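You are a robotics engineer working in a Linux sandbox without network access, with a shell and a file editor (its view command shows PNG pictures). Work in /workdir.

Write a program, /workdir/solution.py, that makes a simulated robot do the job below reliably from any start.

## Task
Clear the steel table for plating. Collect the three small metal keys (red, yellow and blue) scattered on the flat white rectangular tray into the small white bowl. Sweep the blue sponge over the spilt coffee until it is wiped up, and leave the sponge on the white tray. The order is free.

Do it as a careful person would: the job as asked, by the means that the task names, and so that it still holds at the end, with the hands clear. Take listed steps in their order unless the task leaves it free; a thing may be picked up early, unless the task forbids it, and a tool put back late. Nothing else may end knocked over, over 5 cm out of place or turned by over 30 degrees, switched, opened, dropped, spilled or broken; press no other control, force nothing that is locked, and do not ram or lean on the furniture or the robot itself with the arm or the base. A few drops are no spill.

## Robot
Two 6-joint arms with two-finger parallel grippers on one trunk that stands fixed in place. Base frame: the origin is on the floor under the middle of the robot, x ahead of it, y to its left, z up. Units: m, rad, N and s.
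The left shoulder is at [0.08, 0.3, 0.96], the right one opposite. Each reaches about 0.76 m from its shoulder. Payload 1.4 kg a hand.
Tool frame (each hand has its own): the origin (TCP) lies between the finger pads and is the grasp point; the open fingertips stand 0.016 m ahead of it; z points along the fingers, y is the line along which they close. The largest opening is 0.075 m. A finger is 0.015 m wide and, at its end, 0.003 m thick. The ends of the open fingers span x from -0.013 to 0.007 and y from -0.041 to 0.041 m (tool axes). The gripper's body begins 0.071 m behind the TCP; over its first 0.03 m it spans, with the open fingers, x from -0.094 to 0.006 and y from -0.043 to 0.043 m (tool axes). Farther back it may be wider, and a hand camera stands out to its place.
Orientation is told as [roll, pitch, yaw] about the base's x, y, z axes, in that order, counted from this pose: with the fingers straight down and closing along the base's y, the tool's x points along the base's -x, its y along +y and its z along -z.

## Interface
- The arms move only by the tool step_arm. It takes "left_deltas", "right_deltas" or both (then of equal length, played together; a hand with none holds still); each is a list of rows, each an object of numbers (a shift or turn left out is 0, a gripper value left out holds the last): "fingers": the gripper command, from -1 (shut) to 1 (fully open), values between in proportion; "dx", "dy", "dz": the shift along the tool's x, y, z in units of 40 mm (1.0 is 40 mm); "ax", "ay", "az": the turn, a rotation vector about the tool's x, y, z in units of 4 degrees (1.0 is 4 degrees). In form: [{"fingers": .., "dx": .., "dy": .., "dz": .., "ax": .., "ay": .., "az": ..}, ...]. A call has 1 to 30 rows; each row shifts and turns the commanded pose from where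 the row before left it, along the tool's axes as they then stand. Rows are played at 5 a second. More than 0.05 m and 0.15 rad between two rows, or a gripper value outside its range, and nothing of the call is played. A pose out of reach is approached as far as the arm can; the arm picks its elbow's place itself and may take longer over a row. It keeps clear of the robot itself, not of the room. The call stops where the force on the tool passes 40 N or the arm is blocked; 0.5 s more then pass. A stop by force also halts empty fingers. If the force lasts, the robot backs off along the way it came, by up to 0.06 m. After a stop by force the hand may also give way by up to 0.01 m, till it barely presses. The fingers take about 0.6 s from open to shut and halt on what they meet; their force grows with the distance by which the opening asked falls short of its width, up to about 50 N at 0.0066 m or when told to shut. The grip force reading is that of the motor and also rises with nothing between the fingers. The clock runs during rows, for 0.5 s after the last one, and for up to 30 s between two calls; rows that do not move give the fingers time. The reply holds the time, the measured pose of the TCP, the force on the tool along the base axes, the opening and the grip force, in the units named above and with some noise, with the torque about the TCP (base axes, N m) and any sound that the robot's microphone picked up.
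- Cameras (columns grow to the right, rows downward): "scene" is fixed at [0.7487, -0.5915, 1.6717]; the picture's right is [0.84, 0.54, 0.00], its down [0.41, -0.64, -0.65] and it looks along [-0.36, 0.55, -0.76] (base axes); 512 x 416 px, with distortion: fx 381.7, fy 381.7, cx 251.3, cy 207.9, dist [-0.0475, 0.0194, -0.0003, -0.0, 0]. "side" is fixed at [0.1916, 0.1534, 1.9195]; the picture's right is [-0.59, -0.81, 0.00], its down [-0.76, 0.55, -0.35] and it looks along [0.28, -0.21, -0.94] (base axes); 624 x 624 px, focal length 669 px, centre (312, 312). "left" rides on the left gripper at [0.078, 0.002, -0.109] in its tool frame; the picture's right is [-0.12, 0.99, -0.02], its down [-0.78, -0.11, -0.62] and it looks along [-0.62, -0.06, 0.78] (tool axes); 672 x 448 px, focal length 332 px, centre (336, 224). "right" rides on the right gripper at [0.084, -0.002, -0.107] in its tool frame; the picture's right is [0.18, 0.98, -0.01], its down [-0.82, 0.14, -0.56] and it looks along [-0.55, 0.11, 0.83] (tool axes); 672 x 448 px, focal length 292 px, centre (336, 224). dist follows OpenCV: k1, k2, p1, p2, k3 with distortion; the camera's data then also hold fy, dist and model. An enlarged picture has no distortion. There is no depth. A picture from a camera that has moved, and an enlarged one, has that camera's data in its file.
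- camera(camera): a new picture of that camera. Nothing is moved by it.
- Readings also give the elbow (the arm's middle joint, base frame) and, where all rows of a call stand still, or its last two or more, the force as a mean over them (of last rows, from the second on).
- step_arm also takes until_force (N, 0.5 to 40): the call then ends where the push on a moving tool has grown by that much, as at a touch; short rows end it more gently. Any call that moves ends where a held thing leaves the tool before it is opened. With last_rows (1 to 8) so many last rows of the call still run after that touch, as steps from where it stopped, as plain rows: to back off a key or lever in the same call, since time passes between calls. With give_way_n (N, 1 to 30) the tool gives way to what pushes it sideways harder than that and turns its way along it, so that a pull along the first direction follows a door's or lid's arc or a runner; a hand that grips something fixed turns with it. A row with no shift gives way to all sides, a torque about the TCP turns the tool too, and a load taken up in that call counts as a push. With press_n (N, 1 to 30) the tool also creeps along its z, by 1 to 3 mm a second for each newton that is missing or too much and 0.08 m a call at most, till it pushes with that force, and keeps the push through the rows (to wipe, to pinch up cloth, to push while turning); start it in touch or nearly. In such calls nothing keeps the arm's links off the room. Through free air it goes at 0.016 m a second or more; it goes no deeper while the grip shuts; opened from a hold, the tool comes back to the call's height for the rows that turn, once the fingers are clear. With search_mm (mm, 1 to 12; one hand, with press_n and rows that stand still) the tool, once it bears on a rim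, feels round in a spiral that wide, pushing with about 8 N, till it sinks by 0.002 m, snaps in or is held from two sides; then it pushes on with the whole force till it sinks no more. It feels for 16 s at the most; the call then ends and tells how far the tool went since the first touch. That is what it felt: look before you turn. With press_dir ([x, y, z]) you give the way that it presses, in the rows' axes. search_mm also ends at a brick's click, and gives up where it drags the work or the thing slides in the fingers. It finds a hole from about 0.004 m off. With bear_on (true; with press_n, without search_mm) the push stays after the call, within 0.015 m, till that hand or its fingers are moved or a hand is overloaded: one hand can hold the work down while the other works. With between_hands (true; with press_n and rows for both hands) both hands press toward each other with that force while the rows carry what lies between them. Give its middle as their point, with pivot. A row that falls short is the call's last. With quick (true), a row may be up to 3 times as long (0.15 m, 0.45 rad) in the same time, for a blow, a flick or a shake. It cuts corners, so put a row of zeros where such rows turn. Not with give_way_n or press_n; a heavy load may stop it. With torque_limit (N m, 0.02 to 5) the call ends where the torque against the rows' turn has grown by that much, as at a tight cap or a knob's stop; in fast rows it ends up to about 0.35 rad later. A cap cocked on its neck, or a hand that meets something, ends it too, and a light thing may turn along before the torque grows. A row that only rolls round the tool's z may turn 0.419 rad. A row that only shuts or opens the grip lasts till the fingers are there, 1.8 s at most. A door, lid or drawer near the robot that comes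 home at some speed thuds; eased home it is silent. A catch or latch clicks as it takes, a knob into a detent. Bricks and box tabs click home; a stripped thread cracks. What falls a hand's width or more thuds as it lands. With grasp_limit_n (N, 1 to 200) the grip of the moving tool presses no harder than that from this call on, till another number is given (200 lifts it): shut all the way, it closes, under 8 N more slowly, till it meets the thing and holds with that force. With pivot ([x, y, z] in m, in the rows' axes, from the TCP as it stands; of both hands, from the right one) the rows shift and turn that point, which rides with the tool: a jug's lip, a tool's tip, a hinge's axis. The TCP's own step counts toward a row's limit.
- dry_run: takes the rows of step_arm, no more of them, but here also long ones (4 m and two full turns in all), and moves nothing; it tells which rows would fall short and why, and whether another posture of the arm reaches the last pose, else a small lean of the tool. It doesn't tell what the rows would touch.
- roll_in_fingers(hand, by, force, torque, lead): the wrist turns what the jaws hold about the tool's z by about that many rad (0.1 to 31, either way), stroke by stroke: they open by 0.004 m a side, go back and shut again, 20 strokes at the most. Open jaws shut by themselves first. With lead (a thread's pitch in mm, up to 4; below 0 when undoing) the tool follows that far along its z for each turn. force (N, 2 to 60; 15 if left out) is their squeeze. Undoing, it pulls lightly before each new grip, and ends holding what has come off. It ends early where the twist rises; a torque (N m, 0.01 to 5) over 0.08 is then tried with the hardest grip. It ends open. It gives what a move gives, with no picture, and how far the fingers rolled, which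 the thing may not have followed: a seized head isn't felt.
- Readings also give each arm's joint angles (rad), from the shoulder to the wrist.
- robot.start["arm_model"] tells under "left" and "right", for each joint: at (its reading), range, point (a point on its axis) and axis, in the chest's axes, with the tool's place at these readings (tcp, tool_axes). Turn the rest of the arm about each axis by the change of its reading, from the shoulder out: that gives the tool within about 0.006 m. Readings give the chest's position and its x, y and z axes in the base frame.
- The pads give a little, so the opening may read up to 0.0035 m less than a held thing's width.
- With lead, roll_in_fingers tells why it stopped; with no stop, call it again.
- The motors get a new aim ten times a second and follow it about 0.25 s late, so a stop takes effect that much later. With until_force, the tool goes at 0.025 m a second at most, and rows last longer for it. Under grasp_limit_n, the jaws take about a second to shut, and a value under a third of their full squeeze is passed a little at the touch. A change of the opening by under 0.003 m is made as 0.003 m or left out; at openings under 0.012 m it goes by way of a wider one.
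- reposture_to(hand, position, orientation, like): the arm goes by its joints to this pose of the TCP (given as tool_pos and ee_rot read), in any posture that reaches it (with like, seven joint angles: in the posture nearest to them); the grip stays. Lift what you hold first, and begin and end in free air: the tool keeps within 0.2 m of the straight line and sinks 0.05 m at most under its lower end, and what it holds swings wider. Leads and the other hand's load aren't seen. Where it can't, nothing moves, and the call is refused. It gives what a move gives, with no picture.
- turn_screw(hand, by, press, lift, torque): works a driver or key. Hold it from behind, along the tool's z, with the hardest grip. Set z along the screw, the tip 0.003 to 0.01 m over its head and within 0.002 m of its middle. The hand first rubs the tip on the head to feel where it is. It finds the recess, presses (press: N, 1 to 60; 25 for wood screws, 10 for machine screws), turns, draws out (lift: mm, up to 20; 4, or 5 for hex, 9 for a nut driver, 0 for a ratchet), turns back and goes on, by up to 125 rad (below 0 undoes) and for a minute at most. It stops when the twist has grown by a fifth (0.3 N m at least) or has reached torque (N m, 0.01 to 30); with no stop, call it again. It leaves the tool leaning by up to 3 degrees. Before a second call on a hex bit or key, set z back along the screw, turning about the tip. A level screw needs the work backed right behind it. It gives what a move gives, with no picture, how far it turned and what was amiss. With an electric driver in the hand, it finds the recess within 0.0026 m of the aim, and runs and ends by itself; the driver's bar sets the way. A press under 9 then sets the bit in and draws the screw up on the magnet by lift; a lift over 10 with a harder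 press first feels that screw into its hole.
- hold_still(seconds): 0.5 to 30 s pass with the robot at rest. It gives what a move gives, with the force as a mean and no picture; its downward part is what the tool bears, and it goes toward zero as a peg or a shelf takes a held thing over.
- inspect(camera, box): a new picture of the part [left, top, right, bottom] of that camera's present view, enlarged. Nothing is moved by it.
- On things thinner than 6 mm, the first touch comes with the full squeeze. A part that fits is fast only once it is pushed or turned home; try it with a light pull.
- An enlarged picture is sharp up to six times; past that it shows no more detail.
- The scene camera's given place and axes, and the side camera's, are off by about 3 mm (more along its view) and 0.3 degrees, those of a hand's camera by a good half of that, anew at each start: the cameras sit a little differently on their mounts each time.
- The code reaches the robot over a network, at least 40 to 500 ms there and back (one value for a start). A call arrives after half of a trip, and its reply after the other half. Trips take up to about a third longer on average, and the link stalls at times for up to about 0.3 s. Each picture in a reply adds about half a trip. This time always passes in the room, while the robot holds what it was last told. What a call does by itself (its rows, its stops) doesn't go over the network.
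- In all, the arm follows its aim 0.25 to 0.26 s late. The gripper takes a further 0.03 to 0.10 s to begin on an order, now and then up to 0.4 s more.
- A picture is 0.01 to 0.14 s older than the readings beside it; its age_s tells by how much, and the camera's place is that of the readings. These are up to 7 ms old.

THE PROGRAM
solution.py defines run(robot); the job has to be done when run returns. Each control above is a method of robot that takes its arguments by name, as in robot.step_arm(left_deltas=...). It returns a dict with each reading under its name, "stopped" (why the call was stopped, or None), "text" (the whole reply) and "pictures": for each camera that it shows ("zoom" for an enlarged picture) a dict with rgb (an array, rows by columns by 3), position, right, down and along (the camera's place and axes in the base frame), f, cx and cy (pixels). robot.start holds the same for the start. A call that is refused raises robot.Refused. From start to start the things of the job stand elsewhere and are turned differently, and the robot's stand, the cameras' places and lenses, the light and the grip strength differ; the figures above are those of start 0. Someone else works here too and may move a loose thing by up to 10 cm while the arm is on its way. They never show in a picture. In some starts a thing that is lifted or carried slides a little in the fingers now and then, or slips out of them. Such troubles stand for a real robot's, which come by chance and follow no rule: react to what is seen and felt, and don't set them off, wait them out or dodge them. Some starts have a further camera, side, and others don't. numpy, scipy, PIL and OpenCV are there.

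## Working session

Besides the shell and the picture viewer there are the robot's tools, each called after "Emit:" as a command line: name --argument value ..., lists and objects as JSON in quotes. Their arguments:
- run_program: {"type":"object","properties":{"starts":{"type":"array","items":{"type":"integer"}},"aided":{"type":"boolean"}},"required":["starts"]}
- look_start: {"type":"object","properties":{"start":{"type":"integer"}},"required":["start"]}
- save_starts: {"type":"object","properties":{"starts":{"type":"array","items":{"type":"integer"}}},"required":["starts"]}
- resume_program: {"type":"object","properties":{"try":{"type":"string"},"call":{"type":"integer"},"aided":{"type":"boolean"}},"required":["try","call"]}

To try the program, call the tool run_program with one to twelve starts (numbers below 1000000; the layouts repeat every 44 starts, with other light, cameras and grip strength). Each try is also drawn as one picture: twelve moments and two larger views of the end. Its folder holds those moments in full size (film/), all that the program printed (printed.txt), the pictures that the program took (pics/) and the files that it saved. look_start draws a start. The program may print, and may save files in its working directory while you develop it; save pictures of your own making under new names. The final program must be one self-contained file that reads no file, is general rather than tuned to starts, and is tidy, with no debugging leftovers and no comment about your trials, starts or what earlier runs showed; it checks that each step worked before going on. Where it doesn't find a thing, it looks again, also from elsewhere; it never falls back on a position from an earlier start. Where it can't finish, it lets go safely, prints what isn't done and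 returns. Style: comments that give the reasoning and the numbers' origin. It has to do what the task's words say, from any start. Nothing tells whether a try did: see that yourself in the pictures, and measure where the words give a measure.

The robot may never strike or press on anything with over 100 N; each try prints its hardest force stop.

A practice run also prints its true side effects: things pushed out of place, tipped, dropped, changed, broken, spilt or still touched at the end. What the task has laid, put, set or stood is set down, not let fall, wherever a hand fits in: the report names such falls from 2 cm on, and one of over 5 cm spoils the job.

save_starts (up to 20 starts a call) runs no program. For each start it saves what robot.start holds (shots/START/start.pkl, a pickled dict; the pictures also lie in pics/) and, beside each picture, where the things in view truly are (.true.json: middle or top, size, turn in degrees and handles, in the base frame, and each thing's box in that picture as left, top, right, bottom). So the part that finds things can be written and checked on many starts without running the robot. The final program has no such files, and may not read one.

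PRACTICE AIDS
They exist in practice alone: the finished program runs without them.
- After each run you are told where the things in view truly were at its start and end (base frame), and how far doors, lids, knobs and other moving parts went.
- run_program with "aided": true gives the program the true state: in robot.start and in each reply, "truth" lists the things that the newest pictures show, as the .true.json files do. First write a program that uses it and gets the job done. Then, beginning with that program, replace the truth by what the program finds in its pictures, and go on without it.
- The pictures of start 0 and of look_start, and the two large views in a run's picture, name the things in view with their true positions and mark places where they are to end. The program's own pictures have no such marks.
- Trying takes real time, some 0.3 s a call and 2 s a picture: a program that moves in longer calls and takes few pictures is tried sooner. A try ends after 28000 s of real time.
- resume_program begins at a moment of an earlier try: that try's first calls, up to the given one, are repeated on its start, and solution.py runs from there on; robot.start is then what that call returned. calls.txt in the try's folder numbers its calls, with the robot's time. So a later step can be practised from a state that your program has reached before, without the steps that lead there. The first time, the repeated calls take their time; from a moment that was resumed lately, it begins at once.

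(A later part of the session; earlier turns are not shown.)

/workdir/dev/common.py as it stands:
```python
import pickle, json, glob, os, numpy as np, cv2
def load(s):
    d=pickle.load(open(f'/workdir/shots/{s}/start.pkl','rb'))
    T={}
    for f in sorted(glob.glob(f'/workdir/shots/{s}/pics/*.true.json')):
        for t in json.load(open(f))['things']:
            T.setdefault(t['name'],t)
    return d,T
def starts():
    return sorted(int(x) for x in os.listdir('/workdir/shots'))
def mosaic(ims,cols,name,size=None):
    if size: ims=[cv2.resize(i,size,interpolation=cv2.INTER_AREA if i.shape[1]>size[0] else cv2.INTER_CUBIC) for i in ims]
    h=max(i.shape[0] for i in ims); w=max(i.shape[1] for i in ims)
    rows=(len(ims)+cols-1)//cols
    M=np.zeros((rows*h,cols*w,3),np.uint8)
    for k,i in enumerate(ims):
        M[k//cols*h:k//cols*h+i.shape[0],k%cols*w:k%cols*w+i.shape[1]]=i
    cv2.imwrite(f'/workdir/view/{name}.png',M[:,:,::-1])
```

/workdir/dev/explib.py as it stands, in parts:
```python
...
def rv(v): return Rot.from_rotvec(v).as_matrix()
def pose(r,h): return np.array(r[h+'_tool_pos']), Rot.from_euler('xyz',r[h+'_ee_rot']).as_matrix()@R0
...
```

Emit:
run_program --starts '[0,2,7]' --aided true

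```text
start 0: the program ran to its end; ended at 97 s after 68 calls; force stops 0; side effects: none; picture: runs/004_start0/film.png
truly, at the start (base frame, m): van key middle [0.404, -0.122, 0.889], turned 9.0 degrees; soup bowl middle [0.548, -0.312, 0.908], turned -86.0 degrees; gas key middle [0.458, -0.142, 0.889], turned -7.0 degrees; gate key middle [0.472, -0.058, 0.889], turned 45.0 degrees; blue sponge middle [0.483, 0.273, 0.898]; flat white tray middle [0.481, -0.073, 0.886], turned 1.0 degrees; plating table left drawer middle [0.548, -0.255, 0.742], slid to 0.0 (shut 0.0, open 0.4); dinner plate middle [0.579, -0.596, 0.889], turned -34.0 degrees; dinner plate middle [0.579, -0.596, 0.895], turned -34.0 degrees; dinner plate middle [0.579, -0.596, 0.902], turned -34.0 degrees; dinner plate middle [0.579, -0.596, 0.908], turned -34.0 degrees; dinner plate middle [0.579, -0.596, 0.915], turned -34.0 degrees; dinner plate middle [0.579, -0.596, 0.921], turned -34.0 degrees; onion middle [0.358, 0.556, 0.545], turned -134.0 degrees
truly, at the end (base frame, m): van key middle [0.404, -0.122, 0.889], turned 9.0 degrees; soup bowl middle [0.548, -0.312, 0.908], turned -86.0 degrees; gas key middle [0.458, -0.142, 0.889], turned -7.0 degrees; gate key middle [0.472, -0.058, 0.889], turned 45.0 degrees; blue sponge middle [0.483, 0.273, 0.898]; flat white tray middle [0.481, -0.073, 0.886], turned 1.0 degrees; plating table left drawer middle [0.548, -0.255, 0.742], slid to 0.0 (shut 0.0, open 0.4); dinner plate middle [0.579, -0.596, 0.921], turned -34.0 degrees; dinner plate middle [0.579, -0.596, 0.915], turned -34.0 degrees; dinner plate middle [0.579, -0.596, 0.908], turned -34.0 degrees; dinner plate middle [0.579, -0.596, 0.902], turned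 -34.0 degrees; dinner plate middle [0.579, -0.596, 0.895], turned -34.0 degrees; dinner plate middle [0.579, -0.596, 0.889], turned -34.0 degrees
truly, parts that move: plating table left drawer slides from 0 (shut) to 400 (open) mm: 0 at the start, 0 to 0 on the way, 0 at the end
-0.1372  0.9797] err [-1.3 -1.9  2.1] [ 0.2 -0.1  0.3] F [-3.2, -3.4, -2.4] gap 0.075 0.0 
go t 39.1 p [ 0.409  -0.1054  0.9783] err [ 0.1 -1.5 -3.2] [-0.3  0.8  0.2] F [2.6, 1.7, 1.0] gap 0.075 0.0 
go t 43.6 p [ 0.404  -0.1579  1.0138] err [-1.1  0.7  2.3] [-0.1 -0.5  0. ] F [-5.3, -1.4, -2.4] gap 0.075 0.1 
go t 46.0 p [ 0.433  -0.1869  1.021 ] err [-1.8 -0.3  2.2] [-0.6 -0.2  0.2] F [-4.5, 1.1, -1.8] gap 0.075 0.0 
go t 48.9 p [ 0.4115 -0.1122  0.9512] err [ 0.9 -1.2  6.2] [ 0.3 -0.4  0.1] F [0.4, -1.4, 1.0] gap 0.075 0.1 
go t 52.0 p [ 0.3306 -0.3002  1.0354] err [ 0.6 -0.3 -4.6] [-0.5  1.   0.7] F [1.1, 1.7, -2.5] gap 0.075 0.1 
go t 53.6 p [0.3052 0.3008 0.9654] err [-1.   0.3 -4.6] [-0.1  0.7 -0. ] F [-0.7, 1.5, -2.5] gap 0.075 0.1 
go t 54.9 p [0.3287 0.301  1.0354] err [-1.3  0.9 -4.6] [0.  1.2 0. ] F [-2.4, 0.8, -4.0] gap 0.075 0.0 
go t 59.0 p [ 0.3643 -0.0441  1.0074] err [-0.6  2.9  0.8] [-0.2  0.2  0.5] F [0.4, 0.1, 0.0] gap 0.075 0.1 
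go t 61.8 p [ 0.4294 -0.0395  0.9681] err [-0.5  0.7  2.8] [-0.2 -0.3  0.2] F [-4.0, 3.0, -2.1] gap 0.075 0.1 
go t 64.2 p [ 0.4356 -0.0358  0.9778] err [ 0.2 -0.6 -5.8] [0.6 0.8 0.3] F [4.3, -3.1, 0.3] gap 0.075 0.0 
go t 67.5 p [ 0.4072 -0.0632  1.0344] err [1.  1.4 3.5] [-0.3 -0.4 -0.1] F [-3.7, 5.1, -3.7] gap 0.075 0.1 
go t 69.7 p [ 0.3641 -0.0148  0.99  ] err [ 2.   0.7 -3.2] [ 0.6  0.5 -0.2] F [4.1, -3.5, 1.1] gap 0.075 0.1 
go t 72.5 p [ 0.4234 -0.0588  0.9935] err [-1.2  0.1  4. ] [-0.4 -0.4  0.1] F [-6.5, 4.2, -3.3] gap 0.075 0.2 
go t 74.3 p [ 0.4074 -0.0321  1.0006] err [ 1.2  0.1 -2.8] [ 0.2  0.5 -0. ] F [4.2, -3.8, 2.8] gap 0.075 0.0 
go t 76.6 p [ 0.4404 -0.0799  0.9779] err [-1.8  0.3  3.4] [-0.2 -0.2  0.1] F [-6.7, 3.6, -3.0] gap 0.075 0.1 
go t 79.7 p [ 0.3754 -0.0726  1.024 ] err [ 1.4  0.2 -6.8] [ 0.3  0.7 -0.2] F [1.2, -1.7, -1.4] gap 0.075 0.1 
go t 82.7 p [ 0.4013 -0.0294  0.9966] err [ 0.1 -0.2  4.8] [-0.7 -0.3  0.4] F [0.3, -0.4, 1.5] gap 0.075 0.0 
go t 86.0 p [ 0.3517 -0.0787  0.991 ] err [0.8 1.5 2.2] [-0.5 -0.1 -0.5] F [-2.4, 5.3, -2.5] gap 0.075 0.1 
go t 88.3 p [ 0.3665 -0.0716  1.004 ] err [ 0.4 -0.   2.9] [-0.5 -0.8 -0.4] F [-2.7, 3.8, -1.2] gap 0.075 0.0 
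go t 90.3 p [ 0.3535 -0.0547  0.9739] err [ 1.3  0.3 -3.8] [0.1 0.7 0.4] F [3.8, -4.0, 1.6] gap 0.075 0.1 
go t 92.2 p [ 0.3596 -0.0814  1.008 ] err [-0.1  2.3  2.8] [-0.8 -0.2 -0.5] F [-1.4, 5.1, -2.6] gap 0.075 0.0 
go t 96.5 p [0.3316 0.3006 1.0346] err [ 1.6  0.5 -5.4] [-0.1  0.5 -0. ] F [-1.7, -1.7, -2.9] gap 0.075 0.1

start 2: the program ran to its end; ended at 84 s after 68 calls; force stops 0; side effects: none; picture: runs/004_start2/film.png
truly, at the start (base frame, m): van key middle [0.458, -0.036, 0.884], turned -154.0 degrees; soup bowl middle [0.514, -0.222, 0.904], turned 175.0 degrees; gas key middle [0.52, 0.056, 0.884], turned -169.0 degrees; gate key middle [0.523, -0.061, 0.884], turned -1.0 degrees; blue sponge middle [0.495, 0.379, 0.893]; flat white tray middle [0.521, 0.016, 0.882], turned 6.0 degrees; spoon middle [0.515, -0.146, 0.707], turned -86.0 degrees; dinner plate middle [0.585, -0.438, 0.891], turned -28.0 degrees; dinner plate middle [0.585, -0.438, 0.884], turned -28.0 degrees; dinner plate middle [0.585, -0.438, 0.897], turned -28.0 degrees; dinner plate middle [0.585, -0.438, 0.904], turned -28.0 degrees; dinner plate middle [0.585, -0.438, 0.91], turned -28.0 degrees; dinner plate middle [0.585, -0.438, 0.917], turned -28.0 degrees; plating table left drawer middle [0.545, -0.149, 0.737], slid to 0.0556 (shut 0.0, open 0.4); spoon middle [0.565, -0.139, 0.707], turned -85.0 degrees
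truly, at the end (base frame, m): van key middle [0.458, -0.036, 0.884], turned -154.0 degrees; soup bowl middle [0.514, -0.222, 0.904], turned 175.0 degrees; gas key middle [0.52, 0.056, 0.884], turned -169.0 degrees; gate key middle [0.523, -0.061, 0.884], turned -1.0 degrees; blue sponge middle [0.495, 0.379, 0.893]; flat white tray middle [0.521, 0.016, 0.882], turned 6.0 degrees; dinner plate middle [0.585, -0.438, 0.917], turned -28.0 degrees; dinner plate middle [0.585, -0.438, 0.91], turned -28.0 degrees; dinner plate middle [0.585, -0.438, 0.904], turned -28.0 degrees; dinner plate middle [0.585, -0.438, 0.897], turned -28.0 degrees; dinner plate middle [0.585, -0.438, 0.891], turned -28.0 degrees; dinner plate middle [0.585, -0.438, 0.884], turned -28.0 degrees; spoon middle [0.467, -0.151, 0.707], turned -83.0 degrees; plating table left drawer middle [0.545, -0.149, 0.737], slid to 0.0556 (shut 0.0, open 0.4); spoon middle [0.515, -0.146, 0.707], turned -86.0 degrees
truly, parts that move: plating table left drawer slides from 0 (shut) to 400 (open) mm: 55.6 at the start, 55.6 to 55.6 on the way, 55.6 at the end
go t 32.2 p [ 0.4648 -0.0241  0.9458] err [-2.1 -3.   5.8] [0.5 0.1 0.4] F [-2.2, -2.1, 0.0] gap 0.075 0.0 
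go t 34.1 p [ 0.4278 -0.0803  0.999 ] err [ 1.1  1.  -2.6] [-0.3  0.5 -0.1] F [1.4, 0.5, 0.6] gap 0.075 0.1 
go t 36.4 p [ 0.4692 -0.0324  0.9632] err [ 0.3 -0.5  3.9] [ 0.6 -0.4  0.3] F [-4.7, -4.6, -2.8] gap 0.075 0.0 
go t 38.2 p [ 0.4322 -0.0154  0.9586] err [ 0.5  0.8 -1.7] [-0.1  0.9  0.2] F [3.5, 2.3, 1.2] gap 0.075 0.0 
go t 40.1 p [ 0.4283 -0.0093  0.9737] err [ 0.6  0.6 -4.9] [-0.4  0.7  0. ] F [0.9, -0.1, -0.9] gap 0.075 0.1 
go t 43.4 p [ 0.3287 -0.2982  1.0368] err [-1.3  1.8 -3.2] [ 0.   0.3 -0.1] F [1.7, 1.9, 0.8] gap 0.075 0.1 
go t 44.8 p [0.306  0.2981 0.9674] err [ 0.   0.3 -2.6] [ 0.   0.7 -0.1] F [2.3, -0.8, -0.2] gap 0.075 0.1 
go t 46.0 p [0.3287 0.299  1.0356] err [-1.3 -1.  -4.4] [0.  0.8 0. ] F [-2.3, 0.5, -5.0] gap 0.075 0.0 
go t 49.6 p [0.4542 0.0212 1.0294] err [-0.1  0.4  3.5] [-0.2 -0.2  0.4] F [-2.1, 0.9, -1.1] gap 0.075 0.2 
go t 51.5 p [0.403  0.0613 0.9845] err [ 1.5  0.9 -3.7] [ 0.4  0.5 -0.3] F [3.6, -1.7, 0.1] gap 0.075 0.1 
go t 53.8 p [0.4696 0.0297 0.9874] err [-1.7 -0.3  2.9] [-0.3 -0.6  0.4] F [-5.5, 2.2, -2.2] gap 0.075 0.1 
go t 55.4 p [0.4484 0.0532 0.9953] err [ 0.4  0.6 -3.1] [ 0.2  0.6 -0.2] F [4.4, -3.0, 1.8] gap 0.075 0.1 
go t 57.3 p [0.4897 0.0136 0.9718] err [-3.   1.1  2.3] [ 0.4 -0.   0.4] F [-3.9, 1.6, -0.1] gap 0.075 0.1 
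go t 60.2 p [0.4262 0.0066 1.0208] err [ 1.9  0.1 -5. ] [ 0.3  0.4 -0.3] F [2.0, -1.2, -0.5] gap 0.075 0.2 
go t 62.2 p [ 0.4955 -0.0023  0.9775] err [-0.7 -0.8  2.6] [-0.4 -0.7  0.4] F [-5.9, 3.7, -2.3] gap 0.075 0.0 
go t 64.5 p [ 0.4223 -0.01    1.0209] err [-0.2 -0.6 -0.2] [-0.3 -0.2 -0.3] F [-2.7, 3.1, -3.3] gap 0.075 0.0 
go t 67.4 p [0.475  0.0382 0.9704] err [-0.3 -1.1  4.8] [-0.4 -0.7  0.2] F [-3.9, 2.5, -1.2] gap 0.075 0.1 
go t 69.8 p [0.4442 0.054  0.9824] err [ 1.6 -0.6 -4.4] [ 0.7  0.3 -0.2] F [3.8, -2.4, 1.0] gap 0.075 0.1 
go t 72.7 p [ 0.4022 -0.0045  0.9845] err [-0.9  0.7  0.7] [-0.4 -0.1 -0.3] F [-2.6, 4.5, -2.0] gap 0.075 0.0 
go t 74.6 p [0.4161 0.0065 0.9981] err [-0.2  0.3  2. ] [-0.1 -0.6 -0.4] F [-9.7, 7.7, -4.9] gap 0.075 0.2 
go t 77.9 p [ 0.4795 -0.0236  0.9575] err [-2.5  0.6  1.6] [-0.   0.2  0.4] F [-6.1, 3.6, -2.6] gap 0.075 0.1 
go t 80.9 p [0.4023 0.0171 0.969 ] err [ 2.8 -2.7 -3.7] [-0.2  0.1 -0.1] F [2.0, -2.2, 0.9] gap 0.075 0.1 
go t 84.0 p [0.3306 0.2994 1.0338] err [ 0.6 -0.6 -6.2] [-0.   0.5  0.4] F [-0.4, -1.7, -3.4] gap 0.075 0.0

start 7: the program ran to its end; ended at 96 s after 68 calls; force stops 0; side effects: none; picture: runs/004_start7/film.png
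truly, at the start (base frame, m): van key middle [0.549, -0.045, 0.886], turned 35.0 degrees; soup bowl middle [0.49, -0.235, 0.905], turned -162.0 degrees; gas key middle [0.616, -0.067, 0.886], turned 14.0 degrees; gate key middle [0.577, 0.024, 0.886], turned 22.0 degrees; blue sponge middle [0.494, 0.298, 0.895]; flat white tray middle [0.6, 0.006, 0.883], turned 17.0 degrees; dinner plate middle [0.516, -0.462, 0.886], turned -43.0 degrees; dinner plate middle [0.516, -0.462, 0.892], turned -43.0 degrees; dinner plate middle [0.516, -0.462, 0.899], turned -43.0 degrees; dinner plate middle [0.516, -0.462, 0.905], turned -43.0 degrees; dinner plate middle [0.516, -0.462, 0.912], turned -43.0 degrees; dinner plate middle [0.516, -0.462, 0.918], turned -43.0 degrees; plating table left drawer middle [0.528, -0.234, 0.739], slid to 0.0 (shut 0.0, open 0.4)
truly, at the end (base frame, m): van key middle [0.549, -0.045, 0.886], turned 35.0 degrees; soup bowl middle [0.49, -0.235, 0.905], turned -162.0 degrees; gas key middle [0.616, -0.067, 0.886], turned 14.0 degrees; gate key middle [0.577, 0.024, 0.886], turned 22.0 degrees; blue sponge middle [0.494, 0.298, 0.895]; flat white tray middle [0.6, 0.006, 0.883], turned 17.0 degrees; dinner plate middle [0.516, -0.462, 0.918], turned -43.0 degrees; dinner plate middle [0.516, -0.462, 0.912], turned -43.0 degrees; dinner plate middle [0.516, -0.462, 0.905], turned -43.0 degrees; dinner plate middle [0.516, -0.462, 0.899], turned -43.0 degrees; dinner plate middle [0.516, -0.462, 0.892], turned -43.0 degrees; dinner plate middle [0.516, -0.462, 0.886], turned -43.0 degrees; plating table left drawer middle [0.528, -0.234, 0.739], slid to 0.0 (shut 0.0, open 0.4)
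truly, parts that move: plating table left drawer slides from 0 (shut) to 400 (open) mm: 0 at the start, 0 to 0 on the way, 0 at the end
0868  1.0223] err [-0.3  1.1 -5.5] [-0.4  0.8 -0.5] F [4.9, 1.7, 1.8] gap 0.0749 0.1 
go t 40.1 p [ 0.4944 -0.0503  0.9916] err [ 0.8 -0.6  2.8] [-0.2  0.1  0.3] F [3.1, 1.0, 1.7] gap 0.0749 0.0 
go t 43.6 p [ 0.5289 -0.1108  0.9901] err [-0.   1.3  4.3] [ 0.2 -0.6 -0.3] F [-0.9, -0.4, -0.5] gap 0.0749 0.1 
go t 45.5 p [ 0.5051 -0.1036  0.972 ] err [ 0.1  0.4 -2.7] [ 0.2  0.9 -0.3] F [5.9, 2.1, 1.3] gap 0.0749 0.1 
go t 47.5 p [ 0.5332 -0.1039  1.0055] err [-1.5  0.7  3.3] [-0.1 -0.4 -0.4] F [-7.4, -1.9, -2.6] gap 0.0749 0.0 
go t 51.1 p [ 0.3332 -0.2987  1.0409] err [3.2 1.5 0.9] [ 0.1 -0.5  0.6] F [0.6, -1.4, 0.1] gap 0.0749 0.2 
go t 52.7 p [0.3031 0.2997 0.9657] err [-2.4 -0.2 -4.3] [ 0.3  0.9 -0.1] F [-1.1, -0.8, -3.4] gap 0.0749 0.1 
go t 54.1 p [0.3271 0.2989 1.036 ] err [-2.9 -0.9 -4. ] [ 0.1  1.1 -0.2] F [-2.4, -0.2, -3.1] gap 0.0749 0.0 
go t 58.1 p [0.5221 0.0285 1.0124] err [-3.1  3.5  1.1] [0.2 0.2 0.6] F [-4.6, 3.4, -2.7] gap 0.0749 0.1 
go t 60.3 p [ 0.5571 -0.0164  0.9646] err [-2.3 -1.5  5.2] [ 0.2 -1.  -0.2] F [-7.2, 3.9, -1.9] gap 0.0749 0.1 
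go t 63.1 p [ 0.4693 -0.0249  0.9625] err [ 0.3 -1.9 -5.3] [ 0.2  0.3 -0.5] F [3.5, -3.8, 0.9] gap 0.0749 0.0 
go t 65.5 p [0.5175 0.0017 0.9953] err [-3.4  0.4 -7.7] [0.7 0.7 0.2] F [-0.8, 1.5, -1.4] gap 0.0749 0.1 
go t 68.0 p [0.5345 0.0821 0.9823] err [-3.4 -0.8  4.3] [-0.1 -0.5  0.3] F [-7.8, 2.1, -2.1] gap 0.0749 0.0 
go t 70.6 p [ 0.498  -0.0035  0.9933] err [-2.1 -1.3  4.3] [-0.4 -0.7 -0.6] F [-4.7, 4.2, -2.5] gap 0.0749 0.0 
go t 72.6 p [0.4884 0.0069 0.9856] err [-1.9 -2.8  4. ] [ 0.3 -0.7 -0.4] F [-4.4, 2.4, -1.7] gap 0.0749 0.0 
go t 75.4 p [0.5056 0.0435 1.012 ] err [-2.5 -0.9  4.4] [-0.2 -0.6  0.2] F [-6.1, 3.4, -3.8] gap 0.0749 0.0 
go t 79.4 p [ 0.4787 -0.024   0.9974] err [-0.5  1.5  4. ] [-0.1 -0.4 -0.4] F [-2.3, 3.0, -0.7] gap 0.0749 0.1 
go t 82.4 p [0.4898 0.0185 0.9932] err [-1.  -0.6  4.6] [-0.3 -0.7  0.2] F [-1.3, 1.4, -1.4] gap 0.0749 0.0 
go t 84.7 p [0.4737 0.0341 0.9708] err [-1.2 -0.8 -4. ] [0.4 0.4 0.1] F [7.0, -3.8, 0.6] gap 0.0749 0.0 
go t 87.7 p [ 0.4954 -0.0371  1.003 ] err [-1.3  1.8  3.7] [-0.4 -0.  -0.7] F [-5.3, 6.4, -2.5] gap 0.0749 0.0 
go t 89.7 p [ 0.4966 -0.0374  0.9946] err [-0.6  0.2  0.8] [-0.6  0.2  0.3] F [5.9, -4.9, 3.7] gap 0.0749 0.1 
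go t 92.1 p [ 0.4859 -0.006   0.9729] err [-0.3 -1.8 -5.2] [0.4 0.3 0.1] F [3.2, -4.7, 0.3] gap 0.0749 0.0 
go t 96.1 p [0.332  0.2978 1.0397] err [ 2.  -2.  -0.3] [ 0.  -0.4  0.2] F [1.8, -2.3, -0.1] gap 0.0749 0.1
```

View /workdir/view/z.png

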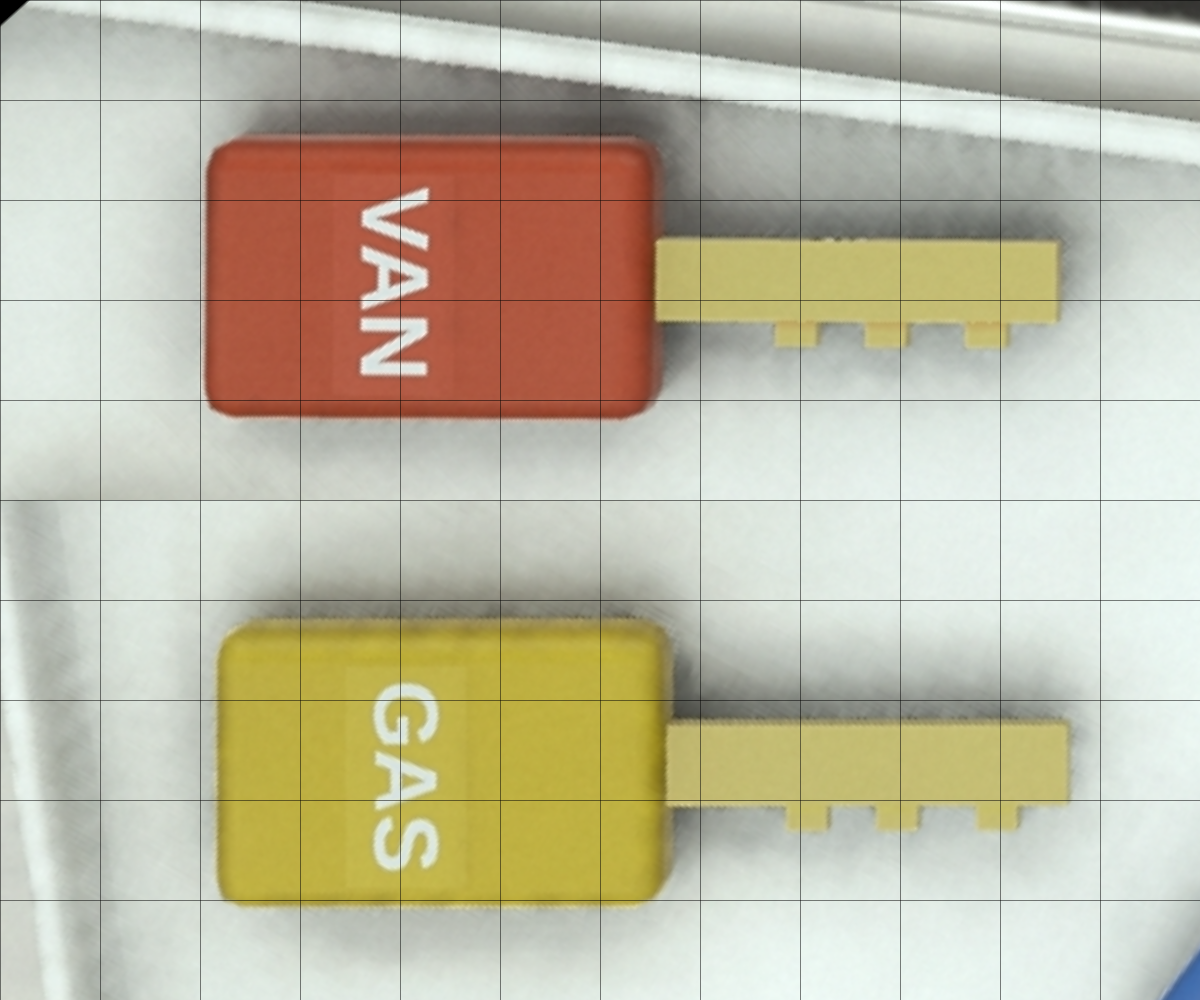

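```bash
cd /workdir/dev; python3 -c "
from common import *
ims=[]
for s in (0,2,7):
    L=pickle.load(open(f'../runs/004_start{s}/log.pkl','rb'))
    T={t['name']:t for t in L[0][1]['truth']}
    H=[(h,r['pictures'][h]) for t,r,c in L[1:] for h in ('left','right') if h in r['pictures']]
    for h,k in [H[i] for i in (1,8,17)]:
        im=k['rgb'].copy()
        for n in T:
            if 'key' in n:
                d=np.array(T[n]['centre'])-k['position']; z=d@k['along']
                cv2.circle(im,(int(k['cx']+k['f']*(d@k['right'])/z),int(k['cy']+k['f']*(d@k['down'])/z)),3,(255,0,255),-1)
        ims.append(im)
mosaic(ims,3,'z',(600,400))
"
```

```text
(no output)
```

View /workdir/view/z.png

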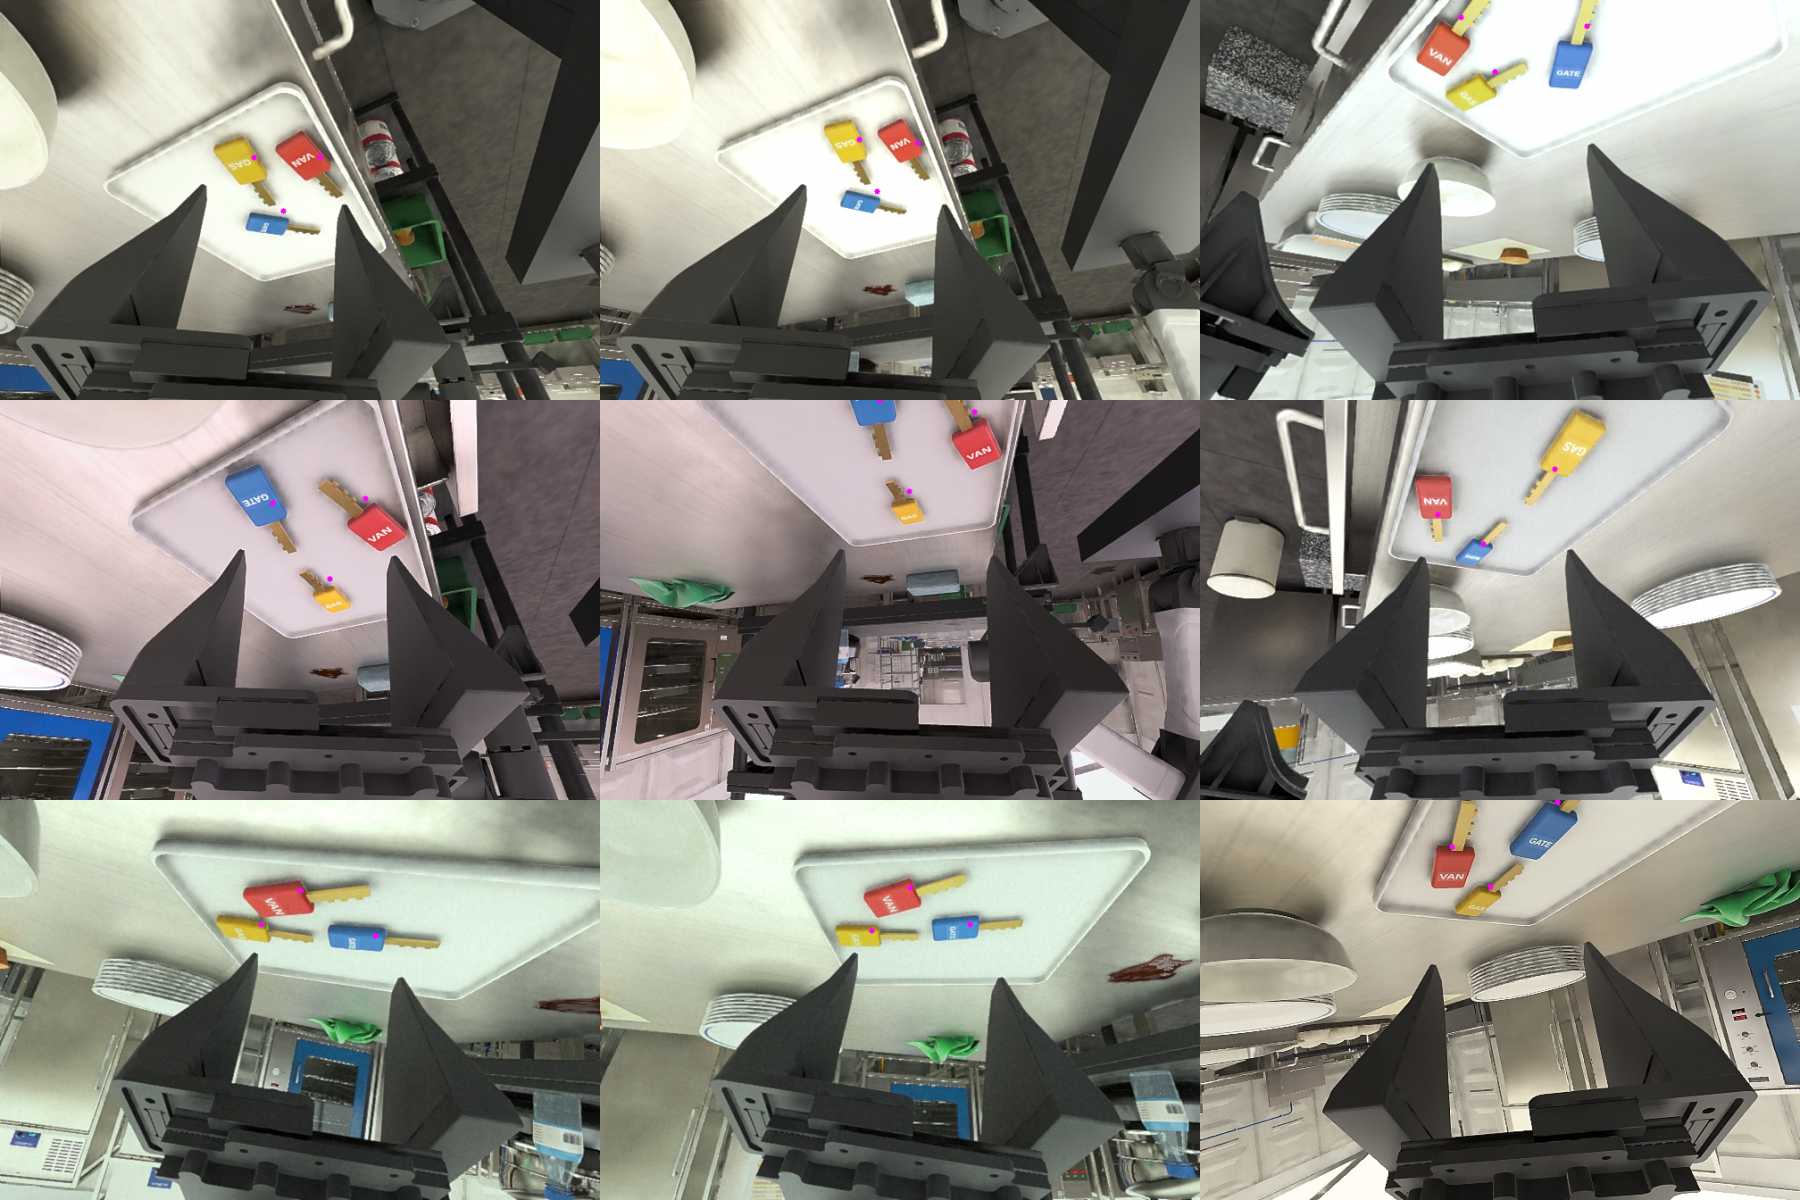

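```bash
cd /workdir/dev; cat > per0.py <<'E'
import numpy as np, cv2
from scipy.optimize import least_squares
from scipy.spatial.transform import Rotation as Rot
from explib import rv, pose
class Cam:
    def __init__(s,k):
        s.rgb=k['rgb']; s.p=np.array(k['position']); s.R=np.stack([k['right'],k['down'],k['along']],1); s.f=k['f']; s.c=np.array([k['cx'],k['cy']])-0.5
    def moved(s,e,about):
        import copy; o=copy.copy(s); D=rv(e[3:6]); o.p=about+e[:3]+D@(s.p-about); o.R=D@s.R; return o
    def proj(s,P):
        d=(P-s.p)@s.R; z=np.maximum(d[...,2:],0.01); return s.c+s.f*d[...,:2]/z, s.f/z[...,0]
def box(x0,x1,y0,y1,z0,z1,r=0): return np.array([[x,y,z] for x in (x0+r,x1-r) for y in (y0+r,y1-r) for z in (z0+r,z1-r)]),r
def keyparts(r=0.003,t=0.00125,w=0.00425,L=0.0625,h=0.009):
    return [box(-.0225,.0225,-.014,.014,0,h,r),box(.02,L,-w,w,h/2-t,h/2+t)]+[box(x-.002,x+.002,-w-.0025,0,h/2-t,h/2+t) for x in (.0365,.0455,.0555)]
A=np.arange(16)*np.pi/8; DIRS=np.stack([np.cos(A),np.sin(A)],1)
def sdist(cam,parts,pos,yaw,pts):
    Rz=rv([0,0,yaw]); out=[]
    for V,r in parts:
        uv,sc=cam.proj(pos+V@Rz.T); idx=cv2.convexHull(uv.astype('f4'),returnPoints=False)[:,0]
        H=uv[idx]; rr=r*sc[idx]; E=np.roll(H,-1,0)-H; l=np.maximum(np.linalg.norm(E,axis=1),1e-6); E=E/l[:,None]
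        sn=np.clip((rr-np.roll(rr,-1))/l,-1,1)
        N=np.vstack([np.stack([E[:,1],-E[:,0]],1)*np.sqrt(1-sn*sn)[:,None]+E*sn[:,None],DIRS])
        out.append((pts@N.T-(H@N.T+rr[:,None]).max(0)).max(1))
    return np.min(out,0)
def balance(rgb):
    im=rgb.astype('f4'); s=im[::4,::4].reshape(-1,3); mx=s.max(1); ok=(mx<248)&(mx>90)&((mx-s.min(1))<0.25*mx)
    w=np.median(s[ok]/s[ok].mean(1,keepdims=True),0); return im/w.astype('f4')
def contour(rgb):
    im=cv2.GaussianBlur(balance(rgb),(0,0),0.7); mx=im.max(2); C=mx-im.min(2)
    top=cv2.dilate(C,np.ones((5,5))); M=(C>0.5*top)&(C>22)&(cv2.dilate(C/np.maximum(mx,1),np.ones((5,5)))>0.3)&(top>42)
    cs,_=cv2.findContours(M.astype('u1'),cv2.RETR_EXTERNAL,cv2.CHAIN_APPROX_NONE)
    P=np.vstack([c[:,0] for c in cs if len(c)>30])
    dark=cv2.dilate(((mx<85)&(C<20)).astype('u1'),np.ones((7,7))); dark[:2]=dark[-2:]=1; dark[:,:2]=dark[:,-2:]=1
    return P[dark[P[:,1],P[:,0]]==0].astype(float)
E
cat > fit0.py <<'E'
from common import *; from per0 import *
np.set_printoptions(precision=1,suppress=True,linewidth=200)
out={}
for s in (0,2,7):
    L=pickle.load(open(f'../runs/004_start{s}/log.pkl','rb'))
    T={t['name']:t for t in L[0][1]['truth']}
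    K=[]
    for n in T:
        if 'key' in n:
            a=np.radians(T[n]['yaw']+90); c=np.array(T[n]['centre']); z=(c[2]-.0045+T[n]['foot_top_z'][0])/2
            K.append([c[0]-.02*np.cos(a),c[1]-.02*np.sin(a),z,a])
    K=np.array(K); V=[]
    for i,(t,r,c) in enumerate(L):
        for h in ('left','right'):
            if i and h in r['pictures']:
                cam=Cam(r['pictures'][h]); V.append(dict(h=h,cam=cam,pts=contour(cam.rgb),p=pose(L[i-1][1],h)[0],R=pose(L[i-1][1],h)[1],e=np.zeros(7),q=np.array(L[i-1][1][h+'_joint angles'])[[0,1,3,4,5,6]],cmd=c[h]))
    KP=keyparts()
    def res(e,v,pts,K,KP): 
        cam=v['cam'].moved(e,v['p']); return np.min([sdist(cam,KP,k[:3],k[3],pts) for k in K],0)+e[6]
    for it in range(3):
        for v in V:
            for gate,fs in ((30,6),(8,2),(3,0.7)) if it==0 else ((3,.7),):
                pts=v['pts'][abs(res(v['e'],v,v['pts'],K,KP))<gate][::2]
                v['e']=least_squares(lambda e:np.r_[res(e,v,pts,K,KP),e/np.array([.02]*3+[.1]*3+[1])],v['e'],loss='soft_l1',f_scale=fs,x_scale=[.001]*3+[.01]*3+[1],diff_step=None,max_nfev=20).x
            v['in']=pts
        if it<2:
            def f(x):
                K2=K.copy(); K2[:,[0,1,3]]+=x.reshape(3,3); return K2
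            # project out per-view pose
            Js=[]
            for v in V:
                r0=res(v['e'],v,v['in'],K,KP); J=np.stack([(res(v['e']+d,v,v['in'],K,KP)-r0)/1e-5 for d in np.eye(7)*1e-5],1); Js.append(np.linalg.qr(J)[0])
            def g(x):
                KP2=keyparts(*(np.array([.003,.00125,.00425,.0625,.009])+x[9:]))
                rr=[res(v['e'],v,v['in'],f(x[:9]),KP2) for v in V]
                return np.r_[np.concatenate([r-Q@(Q.T@r) for r,Q in zip(rr,Js)]),x[:9]/np.tile([.0003,.0003,.005],3),x[9:]/.001]
            x=least_squares(g,np.zeros(14),x_scale=1e-3,loss='soft_l1',max_nfev=6).x; K=f(x[:9]); print('model',x[9:]*1e4,x[:9]*1e3)
    for v in V:
        if s!=2: print(s,v['h'][0],v['e'][:3]*1e3,np.degrees(v['e'][3:6]),'tool',np.degrees(v['R'].T@v['e'][3:6]),'%.1f %.2f %d'%(v['e'][6],res(v['e'],v,v['in'],K,KP).std(),len(v['in'])))
    out[s]=(L[0][1],[{k:v[k] for k in ('h','p','R','e','q','cmd','in')} for v in V],K)
pickle.dump(out,open('fit0.pkl','wb'))
E
time python3 fit0.py
```

```text
model [-0.   1.7 -0.3  1.   5.2] [ 0.5  0.2 -2.9 -0.2  0.5  6.2  0.1 -0.1  7.4]
model [ 0.   1.6 -0.   1.   6.1] [ 0.6  0.   1.   0.6  0.   1.9  0.4 -0.   1.1]
0 r [  6.3 -12.3 -15.4] [-1.   4.8 -2.1] tool [0.7 4.9 1.8] 1.0 0.55 403
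0 r [ 0.6 -8.1 -6.5] [-0.8  5.7 -2.3] tool [-3.2  3.8  3.8] 1.0 0.41 285
0 r [  5.9 -15.2 -12. ] [-1.7  4.1 -2.5] tool [2.2 4.4 1.1] 1.1 0.73 346
0 r [  3.2 -10.2  -4.5] [-1.9  4.9 -2.5] tool [2.4 4.8 2.4] 0.9 0.40 305
0 r [ 0.9 -3.8 -8. ] [ 0.1  6.6 -2. ] tool [-3.8  2.3  5.3] 1.0 0.43 253
0 r [  6.6 -15.   -5.9] [-2.7  3.6 -3. ] tool [4.4 2.8 1.1] 0.9 0.56 289
0 r [  5.9 -12.7 -11.6] [-1.8  4.1 -2.1] tool [3.  3.9 0.4] 0.9 0.53 351
0 r [  3.5 -10.8 -10.9] [-1.4  4.8 -2.4] tool [2.4 4.6 1.8] 0.9 0.46 425
0 r [ 1.  -7.  -6.3] [-0.6  5.9 -2.3] tool [-3.8  3.1  4. ] 1.1 0.43 261
0 r [  3.  -13.1  -2.8] [-1.6  5.  -2.6] tool [-1.8  4.8  2.8] 0.9 0.40 311
0 r [  5.1 -15.1  -8.7] [-1.6  3.9 -2.5] tool [3.1 3.6 0.8] 0.9 0.54 367
0 r [  2.4 -11.1  -5.5] [-1.3  5.3 -2.3] tool [-4.   3.3  3. ] 1.0 0.39 300
0 r [ 0.5 -3.  -6.8] [-0.1  6.6 -2. ] tool [-3.6  1.9  5.5] 1.1 0.50 298
0 r [  3.4 -13.6  -8.5] [-1.5  5.  -2.6] tool [-1.   5.1  2.7] 1.0 0.46 359
0 l [ 1.5  8.2 -5.8] [0.8 1.7 1.4] tool [-0.5  1.8 -1.3] 1.0 0.50 268
0 l [-0.7  6.  -4.9] [1.3 2.  1.5] tool [-0.1  1.9 -2.2] 1.1 0.56 321
0 l [-0.6  5.4 -6.3] [1.4 2.3 1.5] tool [ 0.3  1.7 -2.6] 1.1 0.57 288
0 l [ 0.8  7.9 -5.9] [1.  1.7 1.6] tool [-0.7  1.7 -1.7] 0.9 0.47 339
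0 l [ 1.1  7.2 -5.9] [0.9 1.8 1.4] tool [-0.6  1.8 -1.5] 1.0 0.55 250
0 l [-0.8  6.1 -4.8] [1.3 1.5 1.6] tool [-0.   1.8 -1.8] 0.9 0.50 371
0 l [ 0.5  7.7 -5.3] [1.2 1.6 1.8] tool [ 0.   1.9 -1.8] 0.9 0.48 300
0 l [-0.3  6.5 -5.8] [1.5 2.  1.4] tool [ 0.2  1.9 -2.1] 1.0 0.49 345
0 l [ 1.5  7.9 -7.5] [0.8 1.7 1.1] tool [-0.6  1.8 -1. ] 0.9 0.52 323
0 l [-0.7  5.3 -6.1] [1.3 2.2 1.4] tool [-0.2  1.9 -2.2] 1.0 0.46 284
0 l [ 2.   8.4 -5.7] [0.8 1.3 1.1] tool [-0.8  1.6 -0.7] 1.0 0.54 314
0 l [ 0.6  7.6 -4. ] [0.8 1.6 1. ] tool [-0.8  1.6 -0.9] 0.9 0.53 315
0 l [ 1.8  8.5 -5.6] [0.8 1.4 1.1] tool [-0.8  1.6 -0.8] 1.0 0.57 286
0 l [ 1.8  8.7 -5.4] [0.7 1.5 1.1] tool [-0.9  1.6 -0.7] 1.0 0.50 340
model [ 0.  -0.  -1.4 -0.6  4.9] [ 0.3 -0.6 -5.1 -0.5 -0.2 -6.7  0.4  0.3  7.5]
model [ 1.   0.1 -1.1 -1.6  6.5] [ 0.2 -0.2 -0.2  0.1 -0.5 -0.   0.1 -0.1  0.1]
model [-0.1  1.2 -0.5  0.9  9.6] [ 0.1 -0.1  0.6 -0.3 -0.1  1.4 -0.2  0.1 -1. ]
model [-0.2  1.2 -0.4  1.2  9.6] [ 0.2  0.1 -0.   0.   0.1  0.   0.1  0.1 -0.3]
7 r [ 1.5 -3.3 -3.6] [ 1.   1.7 -1.5] tool [-0.1  1.3  2.1] 0.9 0.64 462
7 r [ 2.4 -3.8 -3.1] [ 0.9  1.3 -1.8] tool [0.3 1.2 2. ] 0.9 0.54 415
7 r [-0.9 -0.8 -0.7] [ 0.7  2.5 -1.8] tool [-1.   0.3  3. ] 0.9 0.48 268
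7 r [ 2.8 -3.8 -2.8] [ 0.8  1.2 -1.7] tool [0.6 1.2 1.9] 0.8 0.54 358
7 r [-0.7 -0.8 -1.8] [ 0.6  2.1 -2.1] tool [-0.3  1.2  2.7] 0.9 0.48 328
7 r [ 2.8 -3.8 -2.9] [ 0.8  1.1 -1.8] tool [0.3 1.2 1.9] 0.9 0.53 407
7 r [ 3.4 -4.4 -4. ] [ 1.   1.  -1.4] tool [0.5 1.1 1.5] 0.9 0.53 385
7 r [-0.7 -0.7 -2.9] [ 0.7  1.8 -1.9] tool [-0.3  1.1  2.4] 1.0 0.47 300
7 r [ 2.1 -3.8 -1.3] [ 0.6  1.7 -2.1] tool [0.3 1.3 2.4] 0.9 0.48 354
7 r [ 0.1 -1.3 -2.3] [ 0.8  2.6 -1.5] tool [-0.8  1.4  2.7] 0.7 0.55 350
7 r [ 2.2 -3.2 -3.4] [ 1.   1.2 -1.5] tool [0.3 1.2 1.8] 0.9 0.58 363
7 r [ 0.  -0.9 -0.6] [ 0.7  2.6 -1.7] tool [-0.9  1.   2.9] 0.9 0.50 317
7 r [ 0.1 -3.  -1.5] [ 0.7  2.3 -2.2] tool [-0.7  0.9  3. ] 1.0 0.47 300
7 r [-0.2 -1.6 -1. ] [ 0.7  2.7 -1.6] tool [-1.3  0.7  2.9] 0.8 0.53 304
7 l [-2.8  2.5 -1.9] [-0.4  1.1  3.2] tool [-1.7  0.9 -2.9] 0.6 0.41 222
7 l [-3.6 -0.8 -3. ] [0.4 0.9 3. ] tool [-1.7  0.8 -2.5] 0.7 0.47 289
7 l [-2.4 -0.9 -2.2] [-0.2 -0.6  3.2] tool [-2.  -0.3 -2.5] 0.8 0.47 291
7 l [-4.8 -1.5 -2.3] [-0.   0.5  3. ] tool [-1.8  0.7 -2.4] 0.6 0.44 270
7 l [-2.3 -0.3 -3. ] [0.8 1.8 3. ] tool [-1.1  1.3 -3.1] 1.1 0.38 188
7 l [-3.2 -0.3 -1.5] [ 0.2 -0.1  3.2] tool [-2.   0.4 -2.4] 0.7 0.36 268
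7 l [-4.6 -1.9 -0.7] [ 0.5 -0.1  3.1] tool [-2.1  0.2 -2.4] 0.8 0.44 266
7 l [-3.  -0.3 -2.2] [0.9 0.7 3.1] tool [-1.4  1.4 -2.7] 0.8 0.41 274
7 l [-1.  -0.9 -1.2] [-0.4 -0.7  3. ] tool [-1.7 -1.1 -2.4] 0.7 0.48 289
7 l [-4.3 -1.8 -1.3] [0.7 0.5 3.2] tool [-2.1  0.5 -2.6] 0.8 0.38 249
7 l [-4.9 -0.4 -2.7] [0.1 0.8 3.1] tool [-1.9  0.5 -2.5] 0.8 0.42 245
7 l [-0.4 -0.8 -1.9] [-0.5 -0.9  2.8] tool [-1.6 -0.9 -2.4] 0.7 0.53 332
7 l [-1.  -0.7 -1.8] [-0.7 -1.1  2.6] tool [-1.6 -0.9 -2.3] 0.7 0.51 331
7 l [-4.1 -2.1 -2.1] [-0.1 -0.4  2.9] tool [-1.9 -0.1 -2.3] 0.8 0.47 292
real	0m52.020s
user	0m53.783s
sys	0m0.319s
```

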